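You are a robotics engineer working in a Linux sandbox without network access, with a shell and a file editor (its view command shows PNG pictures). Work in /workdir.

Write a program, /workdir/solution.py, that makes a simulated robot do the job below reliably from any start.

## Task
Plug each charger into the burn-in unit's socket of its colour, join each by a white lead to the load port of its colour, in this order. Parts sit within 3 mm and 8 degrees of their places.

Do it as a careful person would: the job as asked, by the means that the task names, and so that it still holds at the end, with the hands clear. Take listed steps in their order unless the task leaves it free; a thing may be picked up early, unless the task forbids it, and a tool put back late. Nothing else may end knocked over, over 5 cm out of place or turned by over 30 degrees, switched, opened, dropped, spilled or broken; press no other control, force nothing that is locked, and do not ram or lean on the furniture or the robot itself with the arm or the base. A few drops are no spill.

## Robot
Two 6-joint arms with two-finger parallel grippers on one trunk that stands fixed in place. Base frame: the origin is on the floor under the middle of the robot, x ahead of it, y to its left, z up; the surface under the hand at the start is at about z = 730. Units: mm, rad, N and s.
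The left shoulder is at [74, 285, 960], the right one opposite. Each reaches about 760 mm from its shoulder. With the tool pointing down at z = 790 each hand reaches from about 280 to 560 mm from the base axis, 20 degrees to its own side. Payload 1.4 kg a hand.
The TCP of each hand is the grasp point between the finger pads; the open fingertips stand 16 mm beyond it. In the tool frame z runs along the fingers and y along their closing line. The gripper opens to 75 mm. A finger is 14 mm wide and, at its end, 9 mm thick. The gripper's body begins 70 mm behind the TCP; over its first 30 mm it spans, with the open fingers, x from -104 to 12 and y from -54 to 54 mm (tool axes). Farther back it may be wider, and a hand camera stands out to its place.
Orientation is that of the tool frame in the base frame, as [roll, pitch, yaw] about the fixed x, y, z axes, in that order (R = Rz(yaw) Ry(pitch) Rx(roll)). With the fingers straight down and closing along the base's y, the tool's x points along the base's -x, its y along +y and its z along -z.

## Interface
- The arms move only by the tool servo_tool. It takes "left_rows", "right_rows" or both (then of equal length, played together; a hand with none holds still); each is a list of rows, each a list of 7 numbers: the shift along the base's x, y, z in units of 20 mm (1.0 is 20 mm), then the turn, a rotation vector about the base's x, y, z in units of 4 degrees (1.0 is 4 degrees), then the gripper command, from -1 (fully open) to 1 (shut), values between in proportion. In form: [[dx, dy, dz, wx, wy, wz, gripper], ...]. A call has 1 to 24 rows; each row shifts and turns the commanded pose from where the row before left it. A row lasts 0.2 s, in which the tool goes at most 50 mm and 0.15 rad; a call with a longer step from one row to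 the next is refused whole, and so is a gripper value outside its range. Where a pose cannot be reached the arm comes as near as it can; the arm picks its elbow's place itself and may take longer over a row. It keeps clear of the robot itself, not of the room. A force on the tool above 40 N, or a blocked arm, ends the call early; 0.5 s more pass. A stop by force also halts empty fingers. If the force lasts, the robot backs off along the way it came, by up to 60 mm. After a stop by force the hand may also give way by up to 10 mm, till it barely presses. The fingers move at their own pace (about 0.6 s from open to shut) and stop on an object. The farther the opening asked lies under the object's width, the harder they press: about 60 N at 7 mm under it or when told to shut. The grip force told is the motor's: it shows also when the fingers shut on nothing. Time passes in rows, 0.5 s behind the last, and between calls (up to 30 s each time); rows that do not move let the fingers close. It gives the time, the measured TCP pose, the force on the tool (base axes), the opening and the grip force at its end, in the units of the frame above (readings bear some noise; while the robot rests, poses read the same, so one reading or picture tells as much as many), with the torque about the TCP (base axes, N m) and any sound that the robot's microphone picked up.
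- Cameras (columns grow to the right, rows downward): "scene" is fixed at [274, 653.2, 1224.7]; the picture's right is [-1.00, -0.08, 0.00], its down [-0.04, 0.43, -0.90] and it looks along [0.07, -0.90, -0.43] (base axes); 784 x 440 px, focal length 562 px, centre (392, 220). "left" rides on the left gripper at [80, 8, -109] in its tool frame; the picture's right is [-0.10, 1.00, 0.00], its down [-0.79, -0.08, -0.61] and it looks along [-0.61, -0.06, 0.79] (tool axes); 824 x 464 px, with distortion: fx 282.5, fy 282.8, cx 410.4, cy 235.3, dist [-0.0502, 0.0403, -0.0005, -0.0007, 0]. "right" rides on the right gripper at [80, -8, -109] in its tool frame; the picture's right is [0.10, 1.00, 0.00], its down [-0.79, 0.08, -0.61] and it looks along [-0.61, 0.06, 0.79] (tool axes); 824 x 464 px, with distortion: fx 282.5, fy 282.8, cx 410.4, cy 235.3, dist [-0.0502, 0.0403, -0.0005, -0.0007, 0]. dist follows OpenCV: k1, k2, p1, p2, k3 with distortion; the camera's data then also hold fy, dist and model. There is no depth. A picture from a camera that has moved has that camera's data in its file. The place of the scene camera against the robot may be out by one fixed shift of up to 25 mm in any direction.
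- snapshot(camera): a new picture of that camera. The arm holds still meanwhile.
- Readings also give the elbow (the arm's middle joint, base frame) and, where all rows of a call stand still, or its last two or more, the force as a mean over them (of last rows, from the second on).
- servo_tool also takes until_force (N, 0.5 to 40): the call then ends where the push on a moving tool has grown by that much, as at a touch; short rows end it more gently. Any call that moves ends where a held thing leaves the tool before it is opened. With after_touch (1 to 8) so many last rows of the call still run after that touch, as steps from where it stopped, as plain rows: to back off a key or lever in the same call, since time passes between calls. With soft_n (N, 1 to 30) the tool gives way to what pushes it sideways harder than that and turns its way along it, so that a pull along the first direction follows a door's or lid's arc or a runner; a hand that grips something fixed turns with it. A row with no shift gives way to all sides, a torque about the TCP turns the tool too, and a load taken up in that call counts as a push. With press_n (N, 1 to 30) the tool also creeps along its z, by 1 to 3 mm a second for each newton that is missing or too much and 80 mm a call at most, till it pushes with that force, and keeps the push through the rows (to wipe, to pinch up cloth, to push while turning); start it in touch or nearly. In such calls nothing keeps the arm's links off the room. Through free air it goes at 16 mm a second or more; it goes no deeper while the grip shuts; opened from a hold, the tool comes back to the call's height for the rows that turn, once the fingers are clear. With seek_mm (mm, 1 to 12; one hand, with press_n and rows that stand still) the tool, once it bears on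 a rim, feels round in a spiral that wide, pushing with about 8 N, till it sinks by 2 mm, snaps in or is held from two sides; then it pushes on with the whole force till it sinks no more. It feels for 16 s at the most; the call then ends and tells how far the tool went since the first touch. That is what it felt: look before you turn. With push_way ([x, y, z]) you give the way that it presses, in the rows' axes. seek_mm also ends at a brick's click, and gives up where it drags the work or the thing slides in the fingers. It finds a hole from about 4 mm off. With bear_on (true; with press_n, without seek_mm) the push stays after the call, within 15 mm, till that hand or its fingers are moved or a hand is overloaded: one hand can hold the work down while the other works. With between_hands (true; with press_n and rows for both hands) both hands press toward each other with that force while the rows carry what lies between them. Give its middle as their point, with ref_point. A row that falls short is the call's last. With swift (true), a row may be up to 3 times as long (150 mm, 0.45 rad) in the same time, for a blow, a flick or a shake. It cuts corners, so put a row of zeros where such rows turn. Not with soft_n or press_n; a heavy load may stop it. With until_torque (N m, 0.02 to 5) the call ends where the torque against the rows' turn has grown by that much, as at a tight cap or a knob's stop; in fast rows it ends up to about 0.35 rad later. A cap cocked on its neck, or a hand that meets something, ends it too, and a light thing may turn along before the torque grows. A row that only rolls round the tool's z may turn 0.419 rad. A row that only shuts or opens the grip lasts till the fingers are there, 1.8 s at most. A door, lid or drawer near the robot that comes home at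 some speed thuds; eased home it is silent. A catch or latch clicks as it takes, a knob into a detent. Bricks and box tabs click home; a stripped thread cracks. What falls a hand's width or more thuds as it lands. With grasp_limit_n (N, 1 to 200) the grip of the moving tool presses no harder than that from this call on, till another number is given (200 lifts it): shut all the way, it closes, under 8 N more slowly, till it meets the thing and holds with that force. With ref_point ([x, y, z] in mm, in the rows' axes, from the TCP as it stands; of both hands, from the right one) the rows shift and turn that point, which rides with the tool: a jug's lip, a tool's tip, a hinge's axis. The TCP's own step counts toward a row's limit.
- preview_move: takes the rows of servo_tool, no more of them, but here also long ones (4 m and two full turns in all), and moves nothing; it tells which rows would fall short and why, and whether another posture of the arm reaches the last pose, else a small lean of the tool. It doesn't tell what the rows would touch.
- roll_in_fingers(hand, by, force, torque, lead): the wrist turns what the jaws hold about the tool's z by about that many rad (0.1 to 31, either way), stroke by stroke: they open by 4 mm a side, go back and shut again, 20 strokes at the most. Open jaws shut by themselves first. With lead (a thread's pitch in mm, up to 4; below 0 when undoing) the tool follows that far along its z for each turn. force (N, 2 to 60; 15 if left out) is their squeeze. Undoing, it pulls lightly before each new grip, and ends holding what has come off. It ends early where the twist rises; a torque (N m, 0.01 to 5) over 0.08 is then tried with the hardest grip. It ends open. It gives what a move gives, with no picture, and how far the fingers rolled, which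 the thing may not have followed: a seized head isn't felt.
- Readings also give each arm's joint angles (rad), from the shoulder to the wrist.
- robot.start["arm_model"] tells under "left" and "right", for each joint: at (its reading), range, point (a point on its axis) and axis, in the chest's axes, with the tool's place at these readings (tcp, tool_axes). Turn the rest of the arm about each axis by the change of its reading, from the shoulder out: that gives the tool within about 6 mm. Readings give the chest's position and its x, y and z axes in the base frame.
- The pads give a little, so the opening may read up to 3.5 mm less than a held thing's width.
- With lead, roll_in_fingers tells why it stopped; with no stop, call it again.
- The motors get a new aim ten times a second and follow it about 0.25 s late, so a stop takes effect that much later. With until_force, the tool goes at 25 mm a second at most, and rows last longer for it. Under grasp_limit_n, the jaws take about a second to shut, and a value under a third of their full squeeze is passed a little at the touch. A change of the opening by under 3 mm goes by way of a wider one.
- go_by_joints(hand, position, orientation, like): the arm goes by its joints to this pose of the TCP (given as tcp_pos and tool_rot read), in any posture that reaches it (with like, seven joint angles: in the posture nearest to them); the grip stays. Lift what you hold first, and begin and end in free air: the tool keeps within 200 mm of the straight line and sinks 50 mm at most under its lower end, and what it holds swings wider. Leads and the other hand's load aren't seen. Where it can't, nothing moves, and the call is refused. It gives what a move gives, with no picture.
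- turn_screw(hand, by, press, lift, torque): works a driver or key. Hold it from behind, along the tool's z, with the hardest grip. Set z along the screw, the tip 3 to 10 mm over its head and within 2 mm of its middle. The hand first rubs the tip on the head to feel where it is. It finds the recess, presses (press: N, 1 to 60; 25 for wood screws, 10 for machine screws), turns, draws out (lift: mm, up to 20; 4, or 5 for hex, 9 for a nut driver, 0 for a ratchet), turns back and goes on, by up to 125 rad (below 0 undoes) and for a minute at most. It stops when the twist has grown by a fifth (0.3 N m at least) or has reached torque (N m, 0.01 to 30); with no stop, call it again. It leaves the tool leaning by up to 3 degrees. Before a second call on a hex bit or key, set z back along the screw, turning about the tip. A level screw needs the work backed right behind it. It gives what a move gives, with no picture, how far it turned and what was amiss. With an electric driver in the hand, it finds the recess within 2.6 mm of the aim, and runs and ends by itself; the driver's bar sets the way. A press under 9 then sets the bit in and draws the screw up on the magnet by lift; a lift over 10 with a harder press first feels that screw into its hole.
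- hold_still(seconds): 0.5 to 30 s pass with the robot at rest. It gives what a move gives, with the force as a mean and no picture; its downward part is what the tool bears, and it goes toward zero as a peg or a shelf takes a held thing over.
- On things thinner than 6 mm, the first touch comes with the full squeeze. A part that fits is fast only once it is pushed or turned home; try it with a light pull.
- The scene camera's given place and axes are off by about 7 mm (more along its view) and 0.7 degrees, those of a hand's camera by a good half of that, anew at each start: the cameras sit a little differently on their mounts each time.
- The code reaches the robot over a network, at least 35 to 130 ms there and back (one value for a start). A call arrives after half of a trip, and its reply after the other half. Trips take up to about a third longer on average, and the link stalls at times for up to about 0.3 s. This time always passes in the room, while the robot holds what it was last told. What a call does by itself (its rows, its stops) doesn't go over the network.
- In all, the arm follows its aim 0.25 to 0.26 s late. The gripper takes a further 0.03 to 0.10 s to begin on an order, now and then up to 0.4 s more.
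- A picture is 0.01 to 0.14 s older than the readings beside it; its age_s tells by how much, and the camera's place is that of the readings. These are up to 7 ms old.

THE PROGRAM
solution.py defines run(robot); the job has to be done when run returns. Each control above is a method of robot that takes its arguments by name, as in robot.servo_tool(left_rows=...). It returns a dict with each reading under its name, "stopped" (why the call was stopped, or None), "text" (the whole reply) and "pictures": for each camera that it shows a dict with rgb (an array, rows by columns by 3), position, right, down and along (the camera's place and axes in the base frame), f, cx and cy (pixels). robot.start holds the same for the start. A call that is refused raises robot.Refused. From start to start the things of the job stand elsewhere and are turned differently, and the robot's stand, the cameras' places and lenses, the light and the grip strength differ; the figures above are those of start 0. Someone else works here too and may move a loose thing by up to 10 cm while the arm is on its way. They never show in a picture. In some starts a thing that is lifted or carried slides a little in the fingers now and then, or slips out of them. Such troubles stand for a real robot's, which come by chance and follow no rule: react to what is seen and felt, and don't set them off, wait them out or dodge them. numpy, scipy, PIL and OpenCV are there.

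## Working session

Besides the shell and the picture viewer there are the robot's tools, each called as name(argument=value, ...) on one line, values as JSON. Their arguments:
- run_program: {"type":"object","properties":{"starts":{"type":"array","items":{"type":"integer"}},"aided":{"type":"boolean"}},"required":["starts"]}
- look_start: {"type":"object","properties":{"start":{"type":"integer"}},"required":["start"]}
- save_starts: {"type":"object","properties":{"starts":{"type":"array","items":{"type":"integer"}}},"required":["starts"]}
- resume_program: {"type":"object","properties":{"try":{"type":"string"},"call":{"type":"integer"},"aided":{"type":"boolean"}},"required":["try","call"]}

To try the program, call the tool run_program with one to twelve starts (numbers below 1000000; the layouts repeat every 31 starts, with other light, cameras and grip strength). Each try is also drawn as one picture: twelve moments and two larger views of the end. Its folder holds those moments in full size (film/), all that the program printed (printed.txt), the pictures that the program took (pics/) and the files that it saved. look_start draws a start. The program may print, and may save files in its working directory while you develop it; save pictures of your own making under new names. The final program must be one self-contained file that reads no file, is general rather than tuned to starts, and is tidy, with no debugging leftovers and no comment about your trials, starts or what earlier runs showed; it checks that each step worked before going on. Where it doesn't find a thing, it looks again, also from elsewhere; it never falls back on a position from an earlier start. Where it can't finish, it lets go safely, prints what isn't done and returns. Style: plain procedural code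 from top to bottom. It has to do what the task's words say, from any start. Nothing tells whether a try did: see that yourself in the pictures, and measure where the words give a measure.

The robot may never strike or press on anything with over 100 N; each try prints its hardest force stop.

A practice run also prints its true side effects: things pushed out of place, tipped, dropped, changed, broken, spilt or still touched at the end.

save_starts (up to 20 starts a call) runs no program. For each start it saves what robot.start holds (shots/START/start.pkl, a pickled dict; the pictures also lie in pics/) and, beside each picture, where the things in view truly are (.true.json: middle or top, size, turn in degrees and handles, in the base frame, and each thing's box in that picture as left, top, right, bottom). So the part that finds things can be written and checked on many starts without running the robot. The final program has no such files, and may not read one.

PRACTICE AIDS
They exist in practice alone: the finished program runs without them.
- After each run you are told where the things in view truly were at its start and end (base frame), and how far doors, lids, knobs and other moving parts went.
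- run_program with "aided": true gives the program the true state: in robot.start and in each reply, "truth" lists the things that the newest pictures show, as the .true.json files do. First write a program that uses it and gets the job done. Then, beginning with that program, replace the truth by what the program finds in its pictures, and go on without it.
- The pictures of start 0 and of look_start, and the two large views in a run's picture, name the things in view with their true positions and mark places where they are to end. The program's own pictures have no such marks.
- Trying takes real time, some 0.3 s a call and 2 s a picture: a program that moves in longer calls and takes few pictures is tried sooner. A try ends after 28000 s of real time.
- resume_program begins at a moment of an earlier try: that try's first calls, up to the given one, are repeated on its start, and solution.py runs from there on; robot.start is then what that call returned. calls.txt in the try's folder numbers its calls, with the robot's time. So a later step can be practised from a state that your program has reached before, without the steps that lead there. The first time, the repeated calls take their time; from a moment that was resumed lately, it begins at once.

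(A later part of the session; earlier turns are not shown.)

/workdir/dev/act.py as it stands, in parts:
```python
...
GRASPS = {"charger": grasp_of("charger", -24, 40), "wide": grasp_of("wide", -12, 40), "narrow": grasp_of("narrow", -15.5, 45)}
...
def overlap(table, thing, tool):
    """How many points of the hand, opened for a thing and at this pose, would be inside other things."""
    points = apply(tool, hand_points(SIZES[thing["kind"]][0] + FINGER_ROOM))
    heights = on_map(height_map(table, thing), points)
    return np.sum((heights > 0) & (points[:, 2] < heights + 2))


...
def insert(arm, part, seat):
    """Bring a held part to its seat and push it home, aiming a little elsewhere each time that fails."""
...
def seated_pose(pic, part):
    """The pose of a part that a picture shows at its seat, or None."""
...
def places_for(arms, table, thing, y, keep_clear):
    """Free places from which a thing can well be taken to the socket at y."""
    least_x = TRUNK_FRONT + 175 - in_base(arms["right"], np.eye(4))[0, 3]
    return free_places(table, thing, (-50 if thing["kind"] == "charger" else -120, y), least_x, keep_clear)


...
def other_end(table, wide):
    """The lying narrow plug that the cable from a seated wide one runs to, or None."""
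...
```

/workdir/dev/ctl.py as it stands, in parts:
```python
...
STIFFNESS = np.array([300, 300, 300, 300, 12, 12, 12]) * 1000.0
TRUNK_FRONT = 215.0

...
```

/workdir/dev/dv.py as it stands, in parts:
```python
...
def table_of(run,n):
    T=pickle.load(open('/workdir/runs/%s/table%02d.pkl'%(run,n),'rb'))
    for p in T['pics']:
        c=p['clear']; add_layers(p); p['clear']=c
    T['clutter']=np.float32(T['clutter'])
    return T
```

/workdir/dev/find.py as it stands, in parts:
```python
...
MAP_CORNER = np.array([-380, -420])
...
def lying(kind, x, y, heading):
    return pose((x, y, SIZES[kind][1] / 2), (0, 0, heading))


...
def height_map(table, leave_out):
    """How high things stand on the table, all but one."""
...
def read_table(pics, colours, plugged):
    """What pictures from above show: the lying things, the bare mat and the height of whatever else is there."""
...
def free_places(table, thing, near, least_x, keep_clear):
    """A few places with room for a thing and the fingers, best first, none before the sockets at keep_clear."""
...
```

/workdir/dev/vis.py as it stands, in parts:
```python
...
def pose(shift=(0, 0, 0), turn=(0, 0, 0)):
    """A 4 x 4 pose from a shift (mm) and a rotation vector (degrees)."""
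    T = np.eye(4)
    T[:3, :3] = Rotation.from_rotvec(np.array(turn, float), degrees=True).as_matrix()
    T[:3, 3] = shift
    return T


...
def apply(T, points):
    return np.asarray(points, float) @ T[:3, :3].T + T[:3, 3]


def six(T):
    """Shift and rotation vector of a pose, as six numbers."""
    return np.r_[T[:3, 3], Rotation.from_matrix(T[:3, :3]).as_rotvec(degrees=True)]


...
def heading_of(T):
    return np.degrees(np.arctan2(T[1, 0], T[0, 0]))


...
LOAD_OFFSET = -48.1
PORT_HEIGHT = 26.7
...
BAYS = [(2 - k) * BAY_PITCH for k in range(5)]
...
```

```bash
cd /workdir; sed -i 's/TRUNK_FRONT = 215.0/TRUNK_FRONT = 212.0/' dev/ctl.py; sed -i 's/TRUNK_FRONT + 175/TRUNK_FRONT + 180/' dev/act.py; cat > dev/t24.py <<'E'
import sys,time; sys.path.insert(0,'/workdir/dev')
exec(open('/workdir/dev/dv.py').read())
def show(t): return ' '.join('%s(%d,%d,%d)'%(x.get('colour',x['kind'])[:2],*x['pose'][:2,3],heading_of(x['pose'])) for x in t['lying'])
bays=dict(zip(['yellow','blue','orange','purple','pink'],BAYS))
ims=[]
for run,lx in (('014_start0',-178),('014_start1',-128),('014_start6',-178)):
    T=table_of(run,1); T=read_table(T['pics'],list(bays),[])
    im=np.uint8(np.dstack([T['bare']*120]*3)); im[...,2]=np.maximum(im[...,2],np.uint8(np.minimum(height_map(T,None)*8,255)))
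    for th in T['lying']:
        if th['kind']=='charger':
            c=th['colour']; t=time.time(); P=free_places(T,th,(-50,bays[c]),lx,[y for o,y in bays.items() if o!=c])
            print(run,c,[(int(a),b.tolist()) for a,b in P[:3]],overlap(T,th,th['pose']@GRASPS['charger']),'%.2f'%(time.time()-t))
            for a,b in P[:1]:
                q=apply(lying('charger',*b,0),[(0,-19,0),(0,19,0),(-44,19,0),(-44,-19,0)])[:,:2]-MAP_CORNER
                cv2.polylines(im,[np.int32(q[:,::-1])],True,(0,255,255),1)
    ims.append(im[::-1,::-1])
cv2.imwrite('/workdir/dev/m.png',np.vstack(ims))
T=table_of('014_start6',11); pl=T['plugged']; T=read_table(T['pics'],[],pl)
t=time.time(); r=other_end(T,[p for p in pl if p['kind']=='wide'][0]); print(six(r['pose']),time.time()-t)
T=table_of('014_start6',40)
for p in T['pics']: p['clear']=np.pad(np.ones((458,818),bool),3); p['note']=''
for y in BAYS:
    for kind,seat in (('wide',pose((-44.9,y,PORT_HEIGHT+0.8))),('narrow',pose((-0.8,y+LOAD_OFFSET,PORT_HEIGHT)))):
        print(y,kind); [seated_pose(p,dict(kind=kind,pose=seat)) for p in T['pics']]
E
python dev/t24.py
```

```text
  table pi(-40,-128,-4) ye(-44,-11,23) bl(-53,-219,2) pu(-49,87,4) or(-64,150,-29) na(-163,-64,-9) wi(-167,-210,-25) na(-185,-248,-25) wi(-179,132,20) na(-159,-147,13) wi(-94,256,-6) wi(-164,-105,9) wi(-157,-24,-8) na(-98,214,-5) na(-164,93,20)
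014_start0 pink [(60, [-59, -158]), (97, [-94, -159]), (151, [-98, -290])] 0 0.23
014_start0 yellow [(222, [-122, 41]), (241, [-34, 228]), (255, [-149, 179])] 0 0.23
014_start0 blue [(192, [-122, 41]), (242, [-156, 32]), (318, [-149, 179])] 0 0.21
014_start0 purple [(165, [-55, 52]), (180, [-90, 52]), (191, [-118, 31])] 0 0.20
014_start0 orange [(143, [-121, 30]), (190, [-111, 154]), (199, [-156, 32])] 0 0.19
  table pu(-51,75,12) bl(-47,-234,1) ye(-72,7,3) pi(-48,-135,-23) or(-42,187,-19) na(-159,-130,-13) na(-151,44,-21) na(-188,-43,5) na(-175,-226,-4) wi(-172,-184,-4) wi(-192,-1,5) wi(-149,-88,-13) na(-148,224,23) wi(-166,262,24) wi(-135,83,-21)
014_start1 purple [(79, [-50, -58]), (155, [-85, -55]), (223, [-105, -176])] 0 0.22
014_start1 blue [(208, [-120, 144]), (251, [-50, -52]), (261, [-85, -52])] 0 0.20
014_start1 yellow [(154, [-120, 168]), (235, [-105, -3]), (275, [-57, -52])] 0 0.21
014_start1 pink [(46, [-59, -174]), (89, [-94, -174]), (168, [-121, -279])] 0 0.24
014_start1 orange [(155, [-50, -47]), (163, [-47, 156]), (175, [-82, 156])] 0 0.21
  table pi(-39,-131,0) bl(-56,-230,-19) ye(-55,-7,14) pu(-56,70,19) or(-68,159,22) wi(-160,-13,-11) wi(-141,-115,3) na(-167,-54,-12) na(-139,-157,2) na(-180,-235,23) na(-150,78,4) na(-112,216,10) wi(-197,-197,24) wi(-120,258,9) wi(-153,120,4)
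014_start6 pink [(58, [-48, -156]), (150, [-97, -290]), (231, [-105, -72])] 0 0.20
014_start6 blue [(250, [-125, 35]), (285, [-105, -71]), (299, [-139, 168])] 0 0.20
014_start6 yellow [(237, [-139, 169]), (276, [-125, 35]), (316, [-160, 36])] 0 0.21
014_start6 purple [(113, [-50, -78]), (176, [-105, -72]), (211, [-60, 52])] 0 0.21
014_start6 orange [(168, [-84, 156]), (201, [-125, 34]), (217, [-105, -71])] 0 0.25
  table na(-151,78,4) wi(-161,-14,-12) wi(-141,-115,3) na(-169,-54,-11) na(-153,-272,-65) wi(-122,258,8) wi(-152,121,3) na(-110,218,13) na(-138,-157,2)
  costs [[20.0, 20.0, 3.2, 20.0, 6.3], [20.0, 2.8, 20.0, 20.0, 20.0], [20.0, 20.0, 13.6, 20.0, 2.5], [20.0, 20.0, 20.0, 2.7, 20.0], [2.5, 20.0, 20.0, 20.0, 20.0]]
[-153.84 -272.49    4.97    0.01    0.02  -65.92] 16.585962533950806
208.0 wide
  seated? wide  q0.00 [ 0.  0.  0. -0.  0. -0.]
  seated? wide  q0.04 [ 0.   -0.03 -0.   -0.   -0.01  0.01]
  seated? wide  q0.05 [ 0.   -0.02 -0.    0.    0.01 -0.01]
  seated? wide  q0.04 [-0.  0.  0. -0.  0. -0.]
  seated? wide  q0.09 [ 1.47 -0.16  0.05 -0.01 -0.06  0.03]
208.0 narrow
  seated? narrow  q0.08 [-0.36 -0.04 -0.03  0.01 -0.21 -0.  ]
  seated? narrow  q0.00 [ 0.  0.  0. -0. -0.  0.]
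  seated? narrow  q0.24 [-0.65  0.05 -0.05  0.01 -0.38  0.  ]
  seated? narrow  q0.11 [ 0.14 -0.11 -0.02  0.    0.    0.05]
  seated? narrow  q0.17 [-0.   -0.1  -0.05  0.01 -0.18  0.08]
104.0 wide
  seated? wide  q0.02 [ 0.   -0.06  0.01 -0.    0.01  0.02]
  seated? wide  q0.21 [-0.18  0.7   0.02 -0.02  0.1  -0.97]
  seated? wide  q0.03 [ 0.    0.01  0.    0.    0.01 -0.02]
  seated? wide  q0.05 [ 0.    0.05  0.01 -0.    0.06 -0.06]
  seated? wide  q0.05 [-0.    0.03  0.01 -0.01  0.01 -0.01]
104.0 narrow
  seated? narrow  q0.11 [-0.07  0.17 -0.03  0.   -0.12 -0.12]
  seated? narrow  q0.00 [-0. -0. -0. -0. -0.  0.]
  seated? narrow  q0.00 [ 0.  0.  0. -0. -0. -0.]
  seated? narrow  q0.08 [ 0.03  0.01  0.   -0.    0.03 -0.01]
  seated? narrow  q0.11 [ 0.2  -0.1  -0.01  0.01  0.05  0.02]
0.0 wide
  seated? wide  q0.75 [-0.89  0.46 -0.21  0.07 -0.19 -0.4 ]
  seated? wide  q0.76 [-0.87  0.38 -0.11  0.02 -0.25 -0.36]
  seated? wide  q0.00 [ 0.  0.  0.  0. -0. -0.]
  seated? wide  q0.73 [-0.63  0.29 -0.01 -0.04  0.32 -0.51]
  seated? wide  q0.74 [-0.97  0.56  0.08 -0.01  0.98 -0.79]
0.0 narrow
  seated? narrow  q0.86 [-0.97 -0.73  0.1   0.03  0.88  0.86]
  seated? narrow  q0.77 [-0.47 -0.41  0.01  0.01  0.28  0.48]
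  seated? narrow  q0.18 [-0.   -0.33  0.02  0.01  0.09  0.49]
  seated? narrow  q0.00 [ 0.  0.  0.  0.  0. -0.]
  seated? narrow  q0.80 [-0.33  0.19  0.01  0.    0.24 -0.23]
-104.0 wide
  seated? wide  q0.74 [ 0.06 -0.24  0.06  0.14  1.02  0.3 ]
  seated? wide  q0.75 [ 0.3  -0.08  0.02  0.06  0.57  0.04]
  seated? wide  q0.83 [ 0.42 -0.12  0.03 -0.    0.6   0.38]
  seated? wide  q0.00 [ 0.  0.  0.  0. -0.  0.]
  seated? wide  q0.67 [ 0.58  0.75  0.17  0.01  0.83 -0.66]
-104.0 narrow
  seated? narrow  q0.85 [ 0.18 -0.39  0.17  0.09  1.64  0.63]
  seated? narrow  q0.78 [ 0.17 -0.4   0.11  0.01  1.11  0.73]
  seated? narrow  q0.79 [ 0.63 -0.41  0.12  0.    0.76  0.4 ]
  seated? narrow  q0.59 [-0.03 -0.04 -0.   -0.01  0.07  0.28]
  seated? narrow  q0.00 [ 0. -0.  0.  0. -0.  0.]
-208.0 wide
  seated? wide  q0.58 [-1.21  0.91 -0.53 -0.01 -1.08 -0.67]
  seated? wide  q0.75 [-1.24  0.88 -0.37  0.03 -1.17 -0.8 ]
  seated? wide  q0.78 [-1.19  0.51 -0.24  0.04 -0.7  -0.52]
  seated? wide  q0.82 [-1.32  0.18 -0.14 -0.03 -0.5  -0.48]
  seated? wide  q0.02 [-0.   -0.01 -0.    0.    0.   -0.02]
-208.0 narrow
  seated? narrow  q0.48 [-0.34 -0.21  0.08  0.03  0.21  0.16]
  seated? narrow  q0.90 [-0.61  0.19 -0.13  0.02 -1.15 -0.53]
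  seated? narrow  q0.88 [-0.68  0.24 -0.14 -0.01 -1.   -0.46]
  seated? narrow  q0.89 [-0.69  0.23 -0.1  -0.01 -0.42 -0.28]
  seated? narrow  q0.00 [-0.04 -0.01 -0.    0.   -0.02  0.01]
```

View /workdir/dev/m.png

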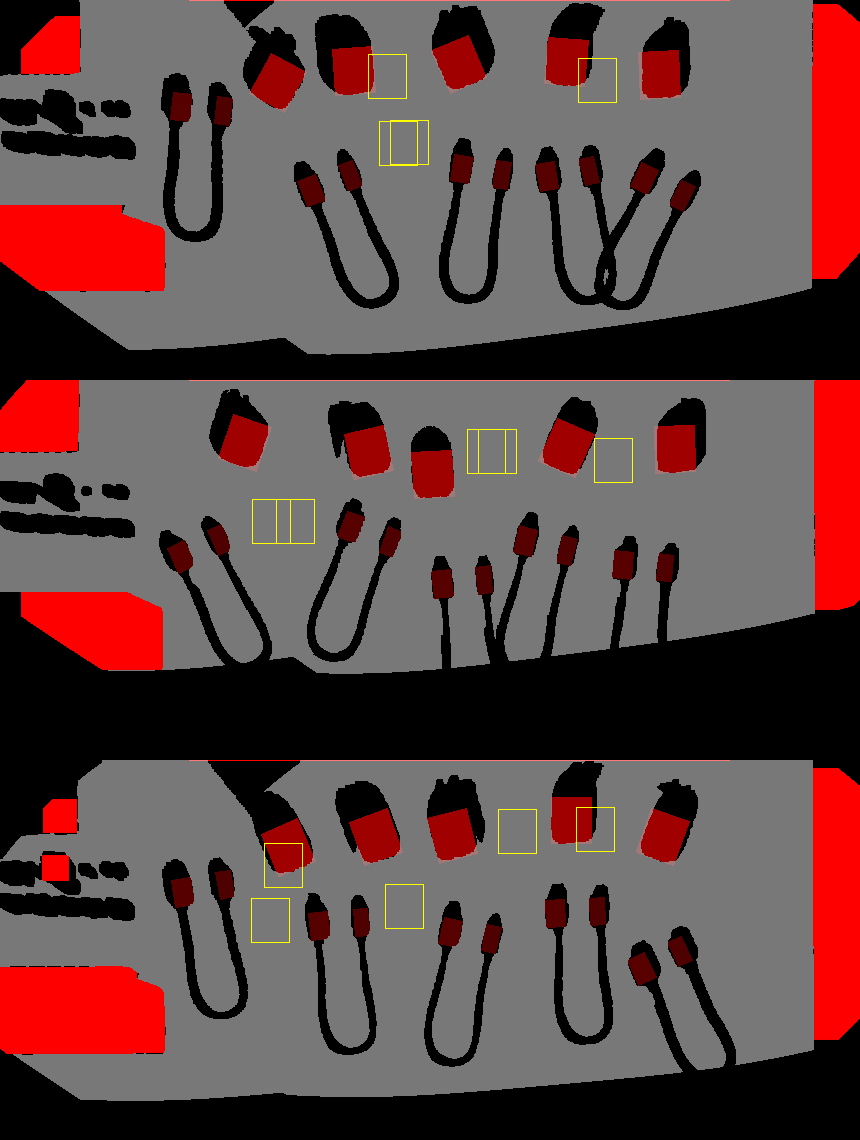

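```bash
cd /workdir && ls && ls dev && wc -l dev/*.py && cat dev/build.sh && cat dev/ctl.py
```

```text
dev
pics
runs
shots
solution.py
start0
a.png
a1.png
a1narrow.png
a1wide.png
a6.png
a6narrow.png
a6wide.png
act.py
b.png
build.sh
cmdlog.py
ctl.py
dv.py
exp.py
find.py
fitparts.py
fitplugs.py
fitunit.py
fitunit2.py
kin.py
lib0.py
m.png
montage.py
o1.txt
o2.txt
old
rec.py
t1.py
t10.py
t11.py
t12.py
t13.py
t14.py
t15.py
t16.py
t17.py
t18.py
t19.py
t2.py
t20.py
t21.py
t22.py
t23.py
t24.py
t3.py
t4.py
t5.py
t6.py
t7.py
t8.py
t9.py
unitviews.pkl
v0.py
views_005_start1.pkl
views_005_start6.pkl
vis.py
   369 dev/act.py
    24 dev/cmdlog.py
   210 dev/ctl.py
    38 dev/dv.py
    16 dev/exp.py
   187 dev/find.py
    63 dev/fitparts.py
    50 dev/fitplugs.py
    77 dev/fitunit.py
    48 dev/fitunit2.py
    30 dev/kin.py
    12 dev/lib0.py
    14 dev/montage.py
    45 dev/rec.py
    17 dev/t1.py
    13 dev/t10.py
    24 dev/t11.py
    18 dev/t12.py
    10 dev/t13.py
    38 dev/t14.py
    19 dev/t15.py
    19 dev/t16.py
     8 dev/t17.py
    12 dev/t18.py
    16 dev/t19.py
    27 dev/t2.py
    15 dev/t20.py
    17 dev/t21.py
    15 dev/t22.py
     9 dev/t23.py
    24 dev/t24.py
    23 dev/t3.py
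    24 dev/t4.py
    12 dev/t5.py
    16 dev/t6.py
    17 dev/t7.py
    18 dev/t8.py
    12 dev/t9.py
    34 dev/v0.py
   342 dev/vis.py
  1982 total
cd /workdir; cat dev/vis.py dev/find.py dev/ctl.py dev/act.py dev/rec.py $1 > solution.py; python -c "import ast;ast.parse(open('solution.py').read())"

# ---------------------------------------------------------------- arms

STIFFNESS = np.array([300, 300, 300, 300, 12, 12, 12]) * 1000.0
TRUNK_FRONT = 212.0


def tool_pose(shift, tilt, yaw=0.0):
    """The tool with its fingers down, leaning ahead by tilt."""
    return pose(shift, (0, 0, yaw)) @ pose(turn=(0, 180 - tilt, 0))


def take_readings(arm, reply):
    name = arm["name"]
    arm["read"] = pose(reply[name + "_tcp_pos"])
    arm["read"][:3, :3] = Rotation.from_euler("xyz", reply[name + "_tool_rot"]).as_matrix()
    arm["opening"] = reply[name + "_grip_width"]
    arm["angles"] = np.array(reply[name + "_joint angles"])
    arm["heard"] += str(reply.get("heard", ""))
    arm["force"] = np.array(reply[name + "_contact_force"])  #D


def new_arm(robot, name):
    arm = {"robot": robot, "name": name, "side": 1 if name == "left" else -1, "grip": -1.0, "fixes": [], "heard": ""}
    take_readings(arm, robot.start)
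    arm["aim"] = arm["read"]
    return arm


def row_between(arm, start, goal):
    return np.r_[(goal[:3, 3] - start[:3, 3]) / 20, six(goal @ inv(start))[3:] / 4, arm["grip"]]


def follow(arm, goals, step=30.0, **options):
    """Lead the command through poses in the base frame; False if the arm was stopped or fell short."""
    rows = []
    for goal in goals:
        row = row_between(arm, arm["aim"], goal)
        n = int(1 + max(np.linalg.norm(row[:3]) * 20 / step, np.linalg.norm(row[3:6]) * 4 / 6))
        rows += [[*(row[:6] / n).tolist(), arm["grip"]]] * n
        arm["aim"] = goal
    for k in range(0, len(rows), 24):
        reply = arm["robot"].servo_tool(**{arm["name"] + "_rows": rows[k:k + 24]}, **options)
        take_readings(arm, reply)
        if reply["stopped"] or "out of reach" in reply["text"]:
            P_(arm["robot"].n, "   STOP", arm["name"], note(arm["robot"])[:200], arm["force"])  #D
            arm["aim"] = arm["read"]
            return False
    return True


def travel(arm, *goals, step=30.0):
    """Go from where the tool has got to through poses in the base frame, and come to rest at the last."""
    arm["aim"] = arm["read"]
    return follow(arm, goals + goals[-1:] * 2, step)


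def set_opening(arm, opening, wait=True):
    arm["grip"] = float(np.clip(1 - opening / 37.5, -1, 1))
    if wait:
        follow(arm, [arm["aim"]] * 2)


def note_fix(arm, true):
    """Remember where the tool truly was at this reading, and from all such pairs how the unit is turned."""
    arm["fixes"].append((arm["read"], true))
    read, seen = (np.array([complex(*pair[k][:2, 3]) for pair in arm["fixes"]]) for k in (0, 1))
    by_sight = np.exp(1j * np.radians(six(true @ inv(arm["read"]))[5]))
    by_travel = np.vdot(read - read.mean(), seen - seen.mean())
    arm["heading"] = pose(turn=(0, 0, np.degrees(np.angle(by_travel + 3000 * by_sight))))[:3, :3]


def in_unit(arm):
    """Where the tool truly is in the unit's frame."""
    read, true = arm["fixes"][-1]
    result = pose(true[:3, 3] + arm["heading"] @ (arm["read"][:3, 3] - read[:3, 3]))
    result[:3, :3] = true[:3, :3] @ read[:3, :3].T @ arm["read"][:3, :3]
    return result


def in_base(arm, T):
    """The reading at which the tool truly stands at a pose in the unit's frame."""
    read, true = arm["fixes"][-1]
    result = pose(read[:3, 3] + arm["heading"].T @ (T[:3, 3] - true[:3, 3]))
    result[:3, :3] = read[:3, :3] @ true[:3, :3].T @ T[:3, :3]
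    return result


def go(arm, *goals, step=30.0):
    """Go through poses in the unit's frame and come to rest at the last."""
    return travel(arm, *[in_base(arm, goal) for goal in goals], step=step)


def in_reach(arm, *goals):
    """Whether the arm gets through poses in the unit's frame, with some way to spare about the last."""
    park(arm["other"])
    last = goals[-1]
    spare = [pose((x, y, 0)) @ pose(last[:3, 3], (0, 0, turn)) @ pose(-last[:3, 3]) @ last
             for x, y, turn in ((10, -10 * arm["side"], 6), (-8, 0, -6))]
    poses = [arm["read"]] + [in_base(arm, goal) for goal in [*goals, *spare]]
    if any((T @ arm["mount"])[0, 3] < TRUNK_FRONT for T in poses[1:-2]):
        return False
    rows = [row_between(arm, a, b).tolist() for a, b in zip(poses, poses[1:])]
    try:
        return "every row is in reach" in arm["robot"].preview_move(**{arm["name"] + "_rows": rows})["text"]
    except arm["robot"].Refused:
        return False


def rise(arm):
    """Draw the hand up, clear of all that is on the table."""
    height = in_unit(arm)[2, 3] if arm["fixes"] else np.inf
    if height < 90:
        go(arm, raised(in_unit(arm), 95 - height))


def park(arm):
    goal = tool_pose((300, 330 * arm["side"], 970), 0)
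    for _ in range(3):
        if np.linalg.norm(arm["read"][:3, 3] - goal[:3, 3]) > 25:
            rise(arm)
            travel(arm, goal)


def touch_down(arm, goal):
    """Lower the hand to a pose in the unit's frame, the last of the way slowly, till it meets the table."""
    arm["aim"], goal = arm["read"], in_base(arm, goal)
    heights = np.r_[np.linspace(max(arm["read"][2, 3] - goal[2, 3], 5), 5, 5), np.arange(4.4, -6.5, -0.6)]
    follow(arm, [raised(goal, height) for height in heights], until_force=6)


def chain(arm, angles):
    """The tool's pose at these joint angles, and each joint's axis with a point on it."""
    model = arm["robot"].start["arm_model"][arm["name"]]
    T, axes, points = np.eye(4), [], []
    for angle, at, point, axis in zip(angles, model["at"], model["point"], model["axis"]):
        axes.append(T[:3, :3] @ axis)
        points.append(apply(T, point))
        T = T @ pose(point, np.degrees(angle - at) * np.array(axis)) @ pose(-np.array(point))
    tool = pose(model["tcp"])
    tool[:3, :3] = np.transpose(model["tool_axes"])
    return T @ tool, np.array(axes), np.array(points)


def wound_up(arm, force, tip):
    """How far the command must lead the tool, in tool axes, for its soft joints to push with a force at a tip."""
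    tool, axes, points = chain(arm, arm["angles"])
    torques = np.cross(axes, apply(tool, tip) - points) @ force
    torques[2] = 0
    return inv(tool) @ chain(arm, arm["angles"] + torques / STIFFNESS)[0]

# ---------------------------------------------------------------- looking

def photo(arm):
    pic = dict(arm["robot"].snapshot(camera=arm["name"])["pictures"][arm["name"]])
    add_layers(pic)
    return pic


def look(arm):
    """A picture, with the camera's pose in the unit's frame as the unit's face shows it."""
    pic = photo(arm)
    hide_hand(pic, inv(arm["mount"]), arm["opening"])
    camera = in_unit(arm) @ arm["mount"]
    spread = (15, 15, 15, 2, 2 if camera[2, 3] > 75 else 0.05, 2)  # From low down the face hardly shows the pitch.
    for span, rolls in ((1.5, (0,)), (4.5, range(-3, 4))):
        start = slide_onto(pic, unit_outline, inv(camera), span, rolls)
        T, share = fit(pic, unit_outline, start, inv(camera), spread, (6, 4, 4, 3, 3, 2, 1.5))
        if share > 0.6:
            break
    pic["fixed"] = share > 0.45
    if pic["fixed"]:
        note_fix(arm, inv(T) @ inv(arm["mount"]))
    pic["camera"] = in_unit(arm) @ arm["mount"]
    pic["note"] = "U%.2f %.1f" % (share, np.linalg.norm(inv(T)[:3, 3] - camera[:3, 3]))  #D
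    return pic


def get_bearings(arm):
    """Find the unit, and where the camera truly sits on the hand; gives the picture, or None without the unit."""
    y, yaw = (40, -15) if arm["name"] == "left" else (-190, 0)
    for x, aside, z in ((380, 0, 890), (350, -60, 920), (400, 50, 880), (330, 0, 960)):
        travel(arm, tool_pose((x, y + aside, z), 50, yaw))
        pic = photo(arm)
        told = inv(told_camera(pic)) @ arm["read"]
        outline = finger_outline(arm["opening"])
        T, fingers = fit(pic, outline, slide_onto(pic, outline, told, 5), told, (8, 8, 8, 0.3, 0.3, 0.3), (4, 3, 2, 1.5))
        unit, share = search_unit(pic)
        P_("bearings %.2f %.2f" % (fingers, share), six(inv(T)))  #D
        if share > 0.75 and fingers > 0.35:
            arm["mount"], pic["camera"] = inv(T), inv(unit)
            note_fix(arm, inv(unit) @ T)
            return pic
    return None


def survey(arms, thorough):
    """Pictures of the table from above by the right hand's camera, from more places if thorough."""
    arm = arms["right"]
    park(arms["left"])
    rise(arm)
    set_opening(arm, 0, wait=False)
    places = [(330, 190, 860), (300, 90, 890), (330, 0, 860), (300, -110, 890), (330, -220, 860)]
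    pics = []
    for x, y, z in places if thorough else places[1::2]:
        goal = tool_pose((x, in_base(arm, pose((-260, y, 150)))[1, 3], z), 10)
        if travel(arm, goal) or travel(arm, goal):
            pics.append(look(arm))
    P_(arm["robot"].n, "t=%d SURVEY" % arm["robot"].t, [p["note"] for p in pics])  #D
    return [pic for pic in pics if pic["fixed"]] or [look(arm)]
```

```bash
cd /workdir && cat dev/act.py
```

```text
# ---------------------------------------------------------------- picking up and laying down

FINGER_ROOM = 12.0


def grasp_of(kind, along, tilt, flip=0):
    """The tool's pose on a lying part, with the fingertips down on the table that far along it."""
    lean = np.radians(tilt)
    height = 16 * np.cos(lean) + 6.5 * np.sin(lean) - SIZES[kind][1] / 2
    return pose((along, 0, 0), (0, 0, flip)) @ tool_pose((-16 * np.sin(lean), 0, height), tilt)


GRASPS = {"charger": grasp_of("charger", -24, 40), "wide": grasp_of("wide", -12, 40), "narrow": grasp_of("narrow", -15.5, 45)}


def hand_points(opening):
    """Points on the fingers and round the camera, in the tool's frame."""
    t = np.linspace(0, 1, 30)[:, None]
    lines = [np.add(tip, t * np.array(way)) + (0, opening / 2, 0) for tip, way in (
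        ((-6.5, 0, 16), (-97, 0, -71)), ((-6.5, 3, 16), (-97, 22, -71)), ((6.5, 0, 16), (5, 0, -86)), ((6.5, 3, 16), (5, 22, -86)))]
    camera = [(80 + x, y, -109 + z) for x in (-14, 14) for y in (0, 12, 24) for z in (-14, 14)]
    half = np.vstack(lines + [camera])
    return np.vstack([half, half * (1, -1, 1)])


def overlap(table, thing, tool):
    """How many points of the hand, opened for a thing and at this pose, would be inside other things."""
    points = apply(tool, hand_points(SIZES[thing["kind"]][0] + FINGER_ROOM))
    heights = on_map(height_map(table, thing), points)
    return np.sum((heights > 0) & (points[:, 2] < heights + 2))


def holds(arm):
    return arm["grip"] == 1 and arm["opening"] > 2


def see_lying(arm, thing, place, afresh):
    """The pose of a lying thing in a new picture, if it is found near a place; afresh allows it to be farther off."""
    pic, outline = look(arm), outline_of(thing, "off mat")
    expected, height = inv(pic["camera"]) @ place, 0.7 if pic["fixed"] else 8
    spread = (15, 15, height, 0.5, 0.5, 10) if afresh else (2, 2, height, 0.5, 0.5, 3)
    T, share = fit(pic, outline, slide_onto(pic, outline, expected, 5 if afresh else 1.5), expected, spread, (4, 3, 2, 1.5))
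    seen = pic["camera"] @ T
    P_(arm["robot"].n, " pick", pic["note"], "q%.2f" % share, six(seen)[[0, 1, 2, 5]], "off", six(inv(seen) @ in_unit(arm) @ inv(arm["grasp"])), "F", arm["force"], truth_near(arm, place))  #D
    return pose(seen[:3, 3], (0, 0, heading_of(seen))) if share > 0.45 else None


def pick(arm, thing, grasp):
    """Take a lying thing and lift it; gives it with its pose in the hand, or None with the hand empty."""
    width, height = SIZES[thing["kind"]]
    arm["grasp"] = grasp  #D
    park(arm["other"])
    set_opening(arm, width + FINGER_ROOM, wait=False)
    go(arm, raised(thing["pose"] @ grasp, 110), raised(thing["pose"] @ grasp, 65))
    place = see_lying(arm, thing, thing["pose"], True)
    for attempt in range(5):
        if place is None or not go(arm, raised(place @ grasp, height + 5), step=12):
            return None
        place = see_lying(arm, thing, place, False)
        if place is None or np.linalg.norm((inv(place) @ in_unit(arm) @ inv(grasp))[:2, 3]) > 3.5 + attempt:
            continue
        touch_down(arm, place @ grasp)
        seen = see_lying(arm, thing, place, False)
        x, y, z, _, pitch, _ = six(grasp @ inv(in_unit(arm)) @ (place if seen is None else seen))
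        if -2.5 < x < 4 and abs(y) < 5 and z > -5:
            set_opening(arm, 0)
            go(arm, raised(in_unit(arm), 30), step=10)
            P_("  gripped", arm["opening"], np.array([x, y, z, pitch]))  #D
            return dict(thing, held=inv(grasp) @ pose((x, 0, min(z + 1.5, 0)), (0, pitch, 0))) if holds(arm) else None
    return None


def carry(arm, goal):
    """Bring the tool to a pose over the things on the table."""
    here = in_unit(arm)
    go(arm, raised(here, max(0, 64 - here[2, 3])), raised(goal, max(0, 64 - goal[2, 3])), goal, step=20)


def let_go(arm, kind):
    set_opening(arm, SIZES[kind][0] + FINGER_ROOM)
    here = in_unit(arm)
    back = -20 * unit_length(here[:3, 1] @ pose(turn=(0, 0, 90))[:3, :3])
    go(arm, pose(back * (1, 1, 0) + (0, 0, 35)) @ here, step=10)


def lay_down(arm, part, place):
    """Set a held part down at a lying pose and let go."""
    goal = place @ inv(part["held"])
    carry(arm, raised(goal, 40))
    look(arm)
    if holds(arm):
        go(arm, raised(goal, 15), step=12)
        touch_down(arm, goal)
    let_go(arm, part["kind"])


def other_grasps(kind):
    """Ways to take a thing that is only to be moved: more upright, from its far end, or a plug by its sleeve."""
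    return [grasp_of(kind, along, tilt, flip) for along in ((-20,) if kind == "charger" else (-13, -33))
            for tilt, flip in ((20, 0), (0, 0), (40, 0), (20, 180), (0, 180))]


def set_aside(arms, table, thing, places):
    """Move a lying thing to one of some free places, turned toward the unit; False if no hand can."""
    kind, heading = thing["kind"], heading_of(thing["pose"])
    for grasp in sorted(other_grasps(kind), key=lambda grasp: overlap(table, thing, thing["pose"] @ grasp)):
        taken = thing["pose"] @ grasp
        way = [raised(taken, 110), taken]
        targets = [lying(kind, *spot, heading * rest) for rest in (0, 0.5) for _, spot in places]
        targets = [place for place in targets if overlap(table, thing, place @ grasp) <= 2]
        for arm in (arm for arm in (arms["right"], arms["left"]) if targets and in_reach(arm, *way)):
            for place in targets:
                if in_reach(arm, *way, raised(taken, 45), raised(place @ grasp, 45), place @ grasp):
                    P_("SET ASIDE", arm["name"], kind, thing.get("colour"), six(thing["pose"])[[0, 1, 5]], six(place)[[0, 1, 5]], six(grasp), overlap(table, thing, taken))  #D
                    part = pick(arm, thing, grasp)
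                    if part:
                        lay_down(arm, part, place)
                    return True
    return False

# ---------------------------------------------------------------- plugging in

def tip_of(part):
    return part["held"] @ pose((TIPS[part["kind"]], 0, 0))


def see_in_hand(arm, part, seat):
    """Dip the part before its seat, with the mat behind it, and measure how it sits in the fingers; False if it won't do."""
    carry(arm, seat @ pose((-45, 0, 8), (0, 20, 0)) @ inv(tip_of(part)))
    pic = look(arm)
    outline, expected = outline_of(part), inv(arm["mount"]) @ part["held"]
    T, share = fit(pic, outline, expected, expected, (0.7, 0.5, 0.7, 0.3, 0.7, 0.3), (3, 2, 1.5))
    if share < 0.8 and holds(arm):
        starts = [expected @ pose((x, 0, z), (0, pitch, 0)) for x in (-6, 0, 6) for z in range(-6, 7, 2) for pitch in (-12, 0, 12)]
        slid = max((fit(pic, outline, start, expected, (5, 0.5, 5, 0.3, 10, 0.3), (4, 3, 2, 1.5)) for start in starts), key=lambda r: r[1])
        P_("  search %.2f %.2f" % (share, slid[1]), six(inv(expected) @ slid[0]))  #D
        if slid[1] > share + 0.15:
            T, share = slid
    P_(arm["robot"].n, " in hand q%.2f" % share, pic["note"], six(GRASPS[part["kind"]] @ part["held"])[[0, 2, 4]], "->", six(GRASPS[part["kind"]] @ arm["mount"] @ T), arm["opening"], truth_near(arm, pic["camera"] @ T), six(pic["camera"] @ T)[[2, 4]])  #D
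    part["held"] = arm["mount"] @ T
    hand = apply(seat @ inv(part["held"]), hand_points(arm["opening"]))
    face = np.where(hand[:, 2] < PORT_HEIGHT + 12, seat[0, 3], np.where(hand[:, 2] < UNIT_TOP + 3, 0, np.inf))
    fits = np.all(hand[:, 0] < face - 1.5) and hand[:, 2].min() > 9
    gripped = abs(arm["opening"] + 1.3 - SIZES[part["kind"]][0]) < 1.8
    return pic["fixed"] and share > 0.4 and fits and gripped


def tip_offset(arm, part, seat):
    """Where a new picture shows the part's tip: its depth in the socket and how far aside and above."""
    pic = look(arm)
    e = six(inv(seat) @ in_unit(arm) @ tip_of(part))
    P_(arm["robot"].n, "  tip", pic["note"], e, "F", arm["force"], truth_near(arm, seat), arm["heard"])  #D
    return e[:3]


def press(arm, part, goal, steps):
    """Command the tool through steps: each a shift from a goal, in the unit's axes, and a force to push ahead with."""
    ahead, tip = arm["heading"][0], tip_of(part)[:3, 3]
    follow(arm, [pose(arm["heading"].T @ (x, y, z)) @ goal @ wound_up(arm, force * ahead, tip) for x, y, z, force in steps])


def corrected(arm, goal, error):
    return pose(-arm["heading"].T @ error) @ goal


def find_mouth(arm, part, seat, wanted):
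    """Peck at a socket, correcting the aim by sight, till the tip lands as wanted or enters; gives the aim and the depth."""
    side = 7 * np.sign(arm["angles"][0])  # The same run-up each time takes up the joints' play and friction alike.
    run_up = [(x, y, 0, 0) for x, y in ((-7, 0), (-11, 0), (-13, side), (-13, side), (-12, 0.4 * side), (-11, 0), (-8, 0), (-6, 0))]
    touch = [(x, 0, z, force) for x, z, force in (
        (-4, 0, 0), (-2, 0, 0), (0, 0, 0), (1, 0, 0), (1, 0, 1), (1, 0, 2), (1, 1, 3), (1, -1, 4), (1, 0, 4), (1, 0, 6), (1, 0, 8))]
    arm["aim"], goal = arm["read"], in_base(arm, seat @ inv(tip_of(part)))
    press(arm, part, goal, [(-22, 0, 0, 0)] + 2 * run_up[1:] + [(-5, 0, 0, 0)] * 2)
    goal = corrected(arm, goal, tip_offset(arm, part, seat) - (-5, *wanted))
    face, arm["heard"] = 1.7, ""
    for peck in range(4):
        press(arm, part, goal, run_up + touch)
        depth, *miss = tip_offset(arm, part, seat) - (0, *wanted)
        if depth > face + 1.8 or np.abs(miss).max() < 1.1 or peck == 3 or not holds(arm):
            return goal, depth
        face, goal = min(face, depth), corrected(arm, goal, 0.8 * np.r_[0, miss])


def push_home(arm, part, seat, goal, depth):
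    """Push on, harder at each step, till the part snaps in or goes no deeper, then ease off; True if it snapped in."""
    full, force, stalls = TIPS[part["kind"]], 8, 0
    for _ in range(10):
        ahead, force = min(depth + 2, full), min(force + 4, 20)
        press(arm, part, goal, [(depth, 0, 0, force - 2), (ahead, 0, 1, force - 1), (ahead, 0, -1, force), (ahead, 0, 0, force)])
        before, depth = depth, tip_offset(arm, part, seat)[0]
        home = "snap" in arm["heard"] and depth > full - 3
        stalls += force == 20 and depth - before < 0.4
        if home or stalls > 2 * (depth > 4) or not holds(arm):
            break
        if depth - before > 2:
            force -= 4
    press(arm, part, goal, [(depth, 0, 1.5 * (1 - share), force * share) for share in (0.75, 0.5, 0.25, 0, 0)])
    return home or depth > full - 1.5 and stalls > 2


def insert(arm, part, seat):
    """Bring a held part to its seat and push it home, aiming a little elsewhere each time that fails."""
    for wanted in ((0, 0), (0, -1.3), (0, 1.3), (-0.8, -2.4), (0.8, 2.4)):
        if not (holds(arm) and see_in_hand(arm, part, seat)):
            return False
        if push_home(arm, part, seat, *find_mouth(arm, part, seat, wanted)):
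            return True
        for _ in range(3):
            depth = (inv(seat) @ in_unit(arm) @ tip_of(part))[0, 3]
            if depth > -5:
                go(arm, pose((-10 - depth, 0, 0)) @ in_unit(arm), step=4)
    return False


def seated_pose(pic, part):
    """The pose of a part that a picture shows at its seat, or None."""
    outline, expected = outline_of(part), inv(pic["camera"]) @ part["pose"]
    T, share = fit(pic, outline, expected, expected, (2, 1, 0.5, 1, 2, 2), (5, 4, 3, 2, 1.5))
    off = six(inv(expected) @ T)
    P_("  seated?", part["kind"], pic["note"], "q%.2f" % share, off)  #D
    return pic["camera"] @ T if share > 0.4 and np.linalg.norm(off[:3]) < 4 else None


def places_for(arms, table, thing, y, keep_clear):
    """Free places from which a thing can well be taken to the socket at y."""
    least_x = TRUNK_FRONT + 180 - in_base(arms["right"], np.eye(4))[0, 3]
    return free_places(table, thing, (-50 if thing["kind"] == "charger" else -120, y), least_x, keep_clear)


def plug_in(arms, table, thing, seat, keep_clear, attempt):
    """One go at seating a lying thing; gives it seated, or None. One that lies awkwardly is moved to a better place instead."""
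    kind, grasp = thing["kind"], GRASPS[thing["kind"]]
    places, taken = places_for(arms, table, thing, seat[1, 3], keep_clear), thing["pose"] @ grasp
    across = in_base(arms["right"], seat)[1, 3]
    able = [arm for arm in sorted(arms.values(), key=lambda arm: -across * arm["side"]) if across * arm["side"] > -50]
    arm = next((arm for arm in able if in_reach(arm, raised(taken, 110), taken)), None)
    P_("PLUG IN", kind, thing.get("colour"), six(thing["pose"])[[0, 1, 5]], "to", int(seat[1, 3]), arm and arm["name"], "overlap", overlap(table, thing, taken), "attempt", attempt)  #D
    awkward = (overlap(table, thing, taken) > 2) != (attempt % 3 == 2)  # Every third go is made the other way.
    if (arm is None or awkward) and set_aside(arms, table, thing, places) or arm is None:
        return None
    part = pick(arm, thing, grasp)
    if part is None:
        return None
    if not insert(arm, part, seat):
        if holds(arm):
            lay_down(arm, part, lying(kind, *places[0][1], 0) if places else thing["pose"])
        return None
    let_go(arm, kind)
    for _ in range(3):
        seated = seated_pose(look(arm), dict(thing, pose=seat))
        if seated is not None:
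            return dict(thing, pose=seated)
        go(arm, pose((-15, 0, 20)) @ in_unit(arm))
    return None

# ---------------------------------------------------------------- the job

def blocks(charger, y):
    """Whether a lying charger is in the way of another that goes into the socket at y."""
    corners = apply(charger["pose"], [(x, side, 0) for x in (0, -CHARGER_LENGTH) for side in (-17, 17)])
    return corners[:, 0].max() > -95 and corners[:, 1].min() < y + 28 and corners[:, 1].max() > y - 28


def look_over(arms, bays, plugged, thorough):
    loose = [colour for colour in bays if (colour, "charger") not in plugged]
    return read_table(survey(arms, thorough), loose, list(plugged.values()))


def plug_chargers(arms, bays, plugged):
    """Plug in the chargers, first moving any that lie before another's socket."""
    misses = dict.fromkeys(bays, 0)
    for _ in range(40):
        waiting = {colour: y for colour, y in bays.items() if (colour, "charger") not in plugged}
        if all(misses[colour] > 7 for colour in waiting):
            return
        table = look_over(arms, bays, plugged, any(misses[colour] > 1 for colour in waiting))
        chargers = {thing["colour"]: thing for thing in table["lying"][::-1] if thing["kind"] == "charger"}
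        for colour in set(waiting) - set(chargers):
            misses[colour] += 2
        blockers = {colour: [other for other in chargers if other != colour and blocks(chargers[other], waiting[colour])] for colour in chargers}
        clear_of = {colour: [y for other, y in waiting.items() if other != colour] for colour in chargers}
        ready = [colour for colour in chargers if not blockers[colour] and misses[colour] <= 7]
        if ready:
            colour = min(ready, key=misses.get)
            part = plug_in(arms, table, chargers[colour], pose((-0.8, waiting[colour], PORT_HEIGHT)), clear_of[colour], misses[colour])
            if part:
                plugged[colour, "charger"] = part
            else:
                misses[colour] += 1
            continue
        places = {colour: places_for(arms, table, chargers[colour], waiting[colour], clear_of[colour])
                  for others in blockers.values() for colour in others}
        for colour in sorted((colour for colour in places if places[colour]), key=lambda c: places[c][0][0]):
            if set_aside(arms, table, chargers[colour], places[colour]):
                break


def other_end(table, wide):
    """The lying narrow plug that the cable from a seated wide one runs to, or None."""
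    narrows = [thing for thing in table["lying"] if thing["kind"] == "narrow"]
    costs = []
    for plug in [wide] + [thing for thing in table["lying"] if thing["kind"] == "wide"]:
        tracks = [cable_tracks(pic, plug["pose"]) for pic in table["pics"]]
        costs.append([min(20, *[lead_cost(track, narrow["pose"]) for track in tracks]) for narrow in narrows])
    P_("  costs", np.array(costs).round(1).tolist())  #D
    pairs = dict(zip(*linear_sum_assignment(costs)))
    return narrows[pairs[0]] if 0 in pairs and costs[0][pairs[0]] < 20 else None


def join_bay(arms, bays, plugged, colour):
    """Run a lead from a plugged-in charger to its load port."""
    seats = {"wide": plugged[colour, "charger"]["pose"] @ pose((-CHARGER_LENGTH, 0, 0)),
             "narrow": pose((-0.8, bays[colour] + LOAD_OFFSET, PORT_HEIGHT))}
    for kind, seat in seats.items():
        for attempt in range(9):
            if (colour, kind) in plugged:
                break
            table = look_over(arms, bays, plugged, attempt > 1)
            if kind == "wide":
                plugs = sorted((thing for thing in table["lying"] if thing["kind"] == kind), key=lambda thing: thing["pose"][1, 3])
                plug = plugs[min(attempt // 6, len(plugs) - 1)] if plugs else None
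            else:
                plug = other_end(table, plugged[colour, "wide"])
            part = plug and plug_in(arms, table, plug, seat, [], attempt)
            if part:
                plugged[colour, kind] = part
        if (colour, kind) not in plugged:
            return


def do_job(arms, plugged):
    for arm in arms.values():
        park(arm["other"])
        pic = get_bearings(arm)
        if pic is None:
            print("The burn-in unit was not found.")
            return
    bays = dict(zip(bay_colours(pic), BAYS))
    P_(bays)  #D
    for _ in range(2):
        plug_chargers(arms, bays, plugged)
        save_state("s1", arms["left"]["robot"], arms=arms, bays=bays, plugged=plugged)  #D
        for colour in list(bays)[::-1]:
            if (colour, "charger") in plugged:
                join_bay(arms, bays, plugged, colour)
        pics = survey(arms, True)
        for key, part in list(plugged.items()):
            if all(seated_pose(pic, part) is None for pic in pics):
                del plugged[key]
        if len(plugged) == 3 * len(bays):
            return
        P_("MISSING", [(c, k) for c in bays for k in SIZES if (c, k) not in plugged])  #D


def run(robot):
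    arms = {name: new_arm(robot, name) for name in ("left", "right")}
    arms["left"]["other"], arms["right"]["other"] = arms["right"], arms["left"]
    plugged = {}
    do_job(arms, plugged)
    for arm in arms.values():
        park(arm)
    for colour in HUES:
        if (colour, "charger") not in plugged:
            print(f"Not done: the {colour} charger is not plugged in.")
        if (colour, "wide") not in plugged or (colour, "narrow") not in plugged:
            print(f"Not done: the {colour} charger is not joined to its load port.")
    if len(plugged) == 3 * len(HUES):
        print("All five chargers are plugged in and joined to their load ports.")
```

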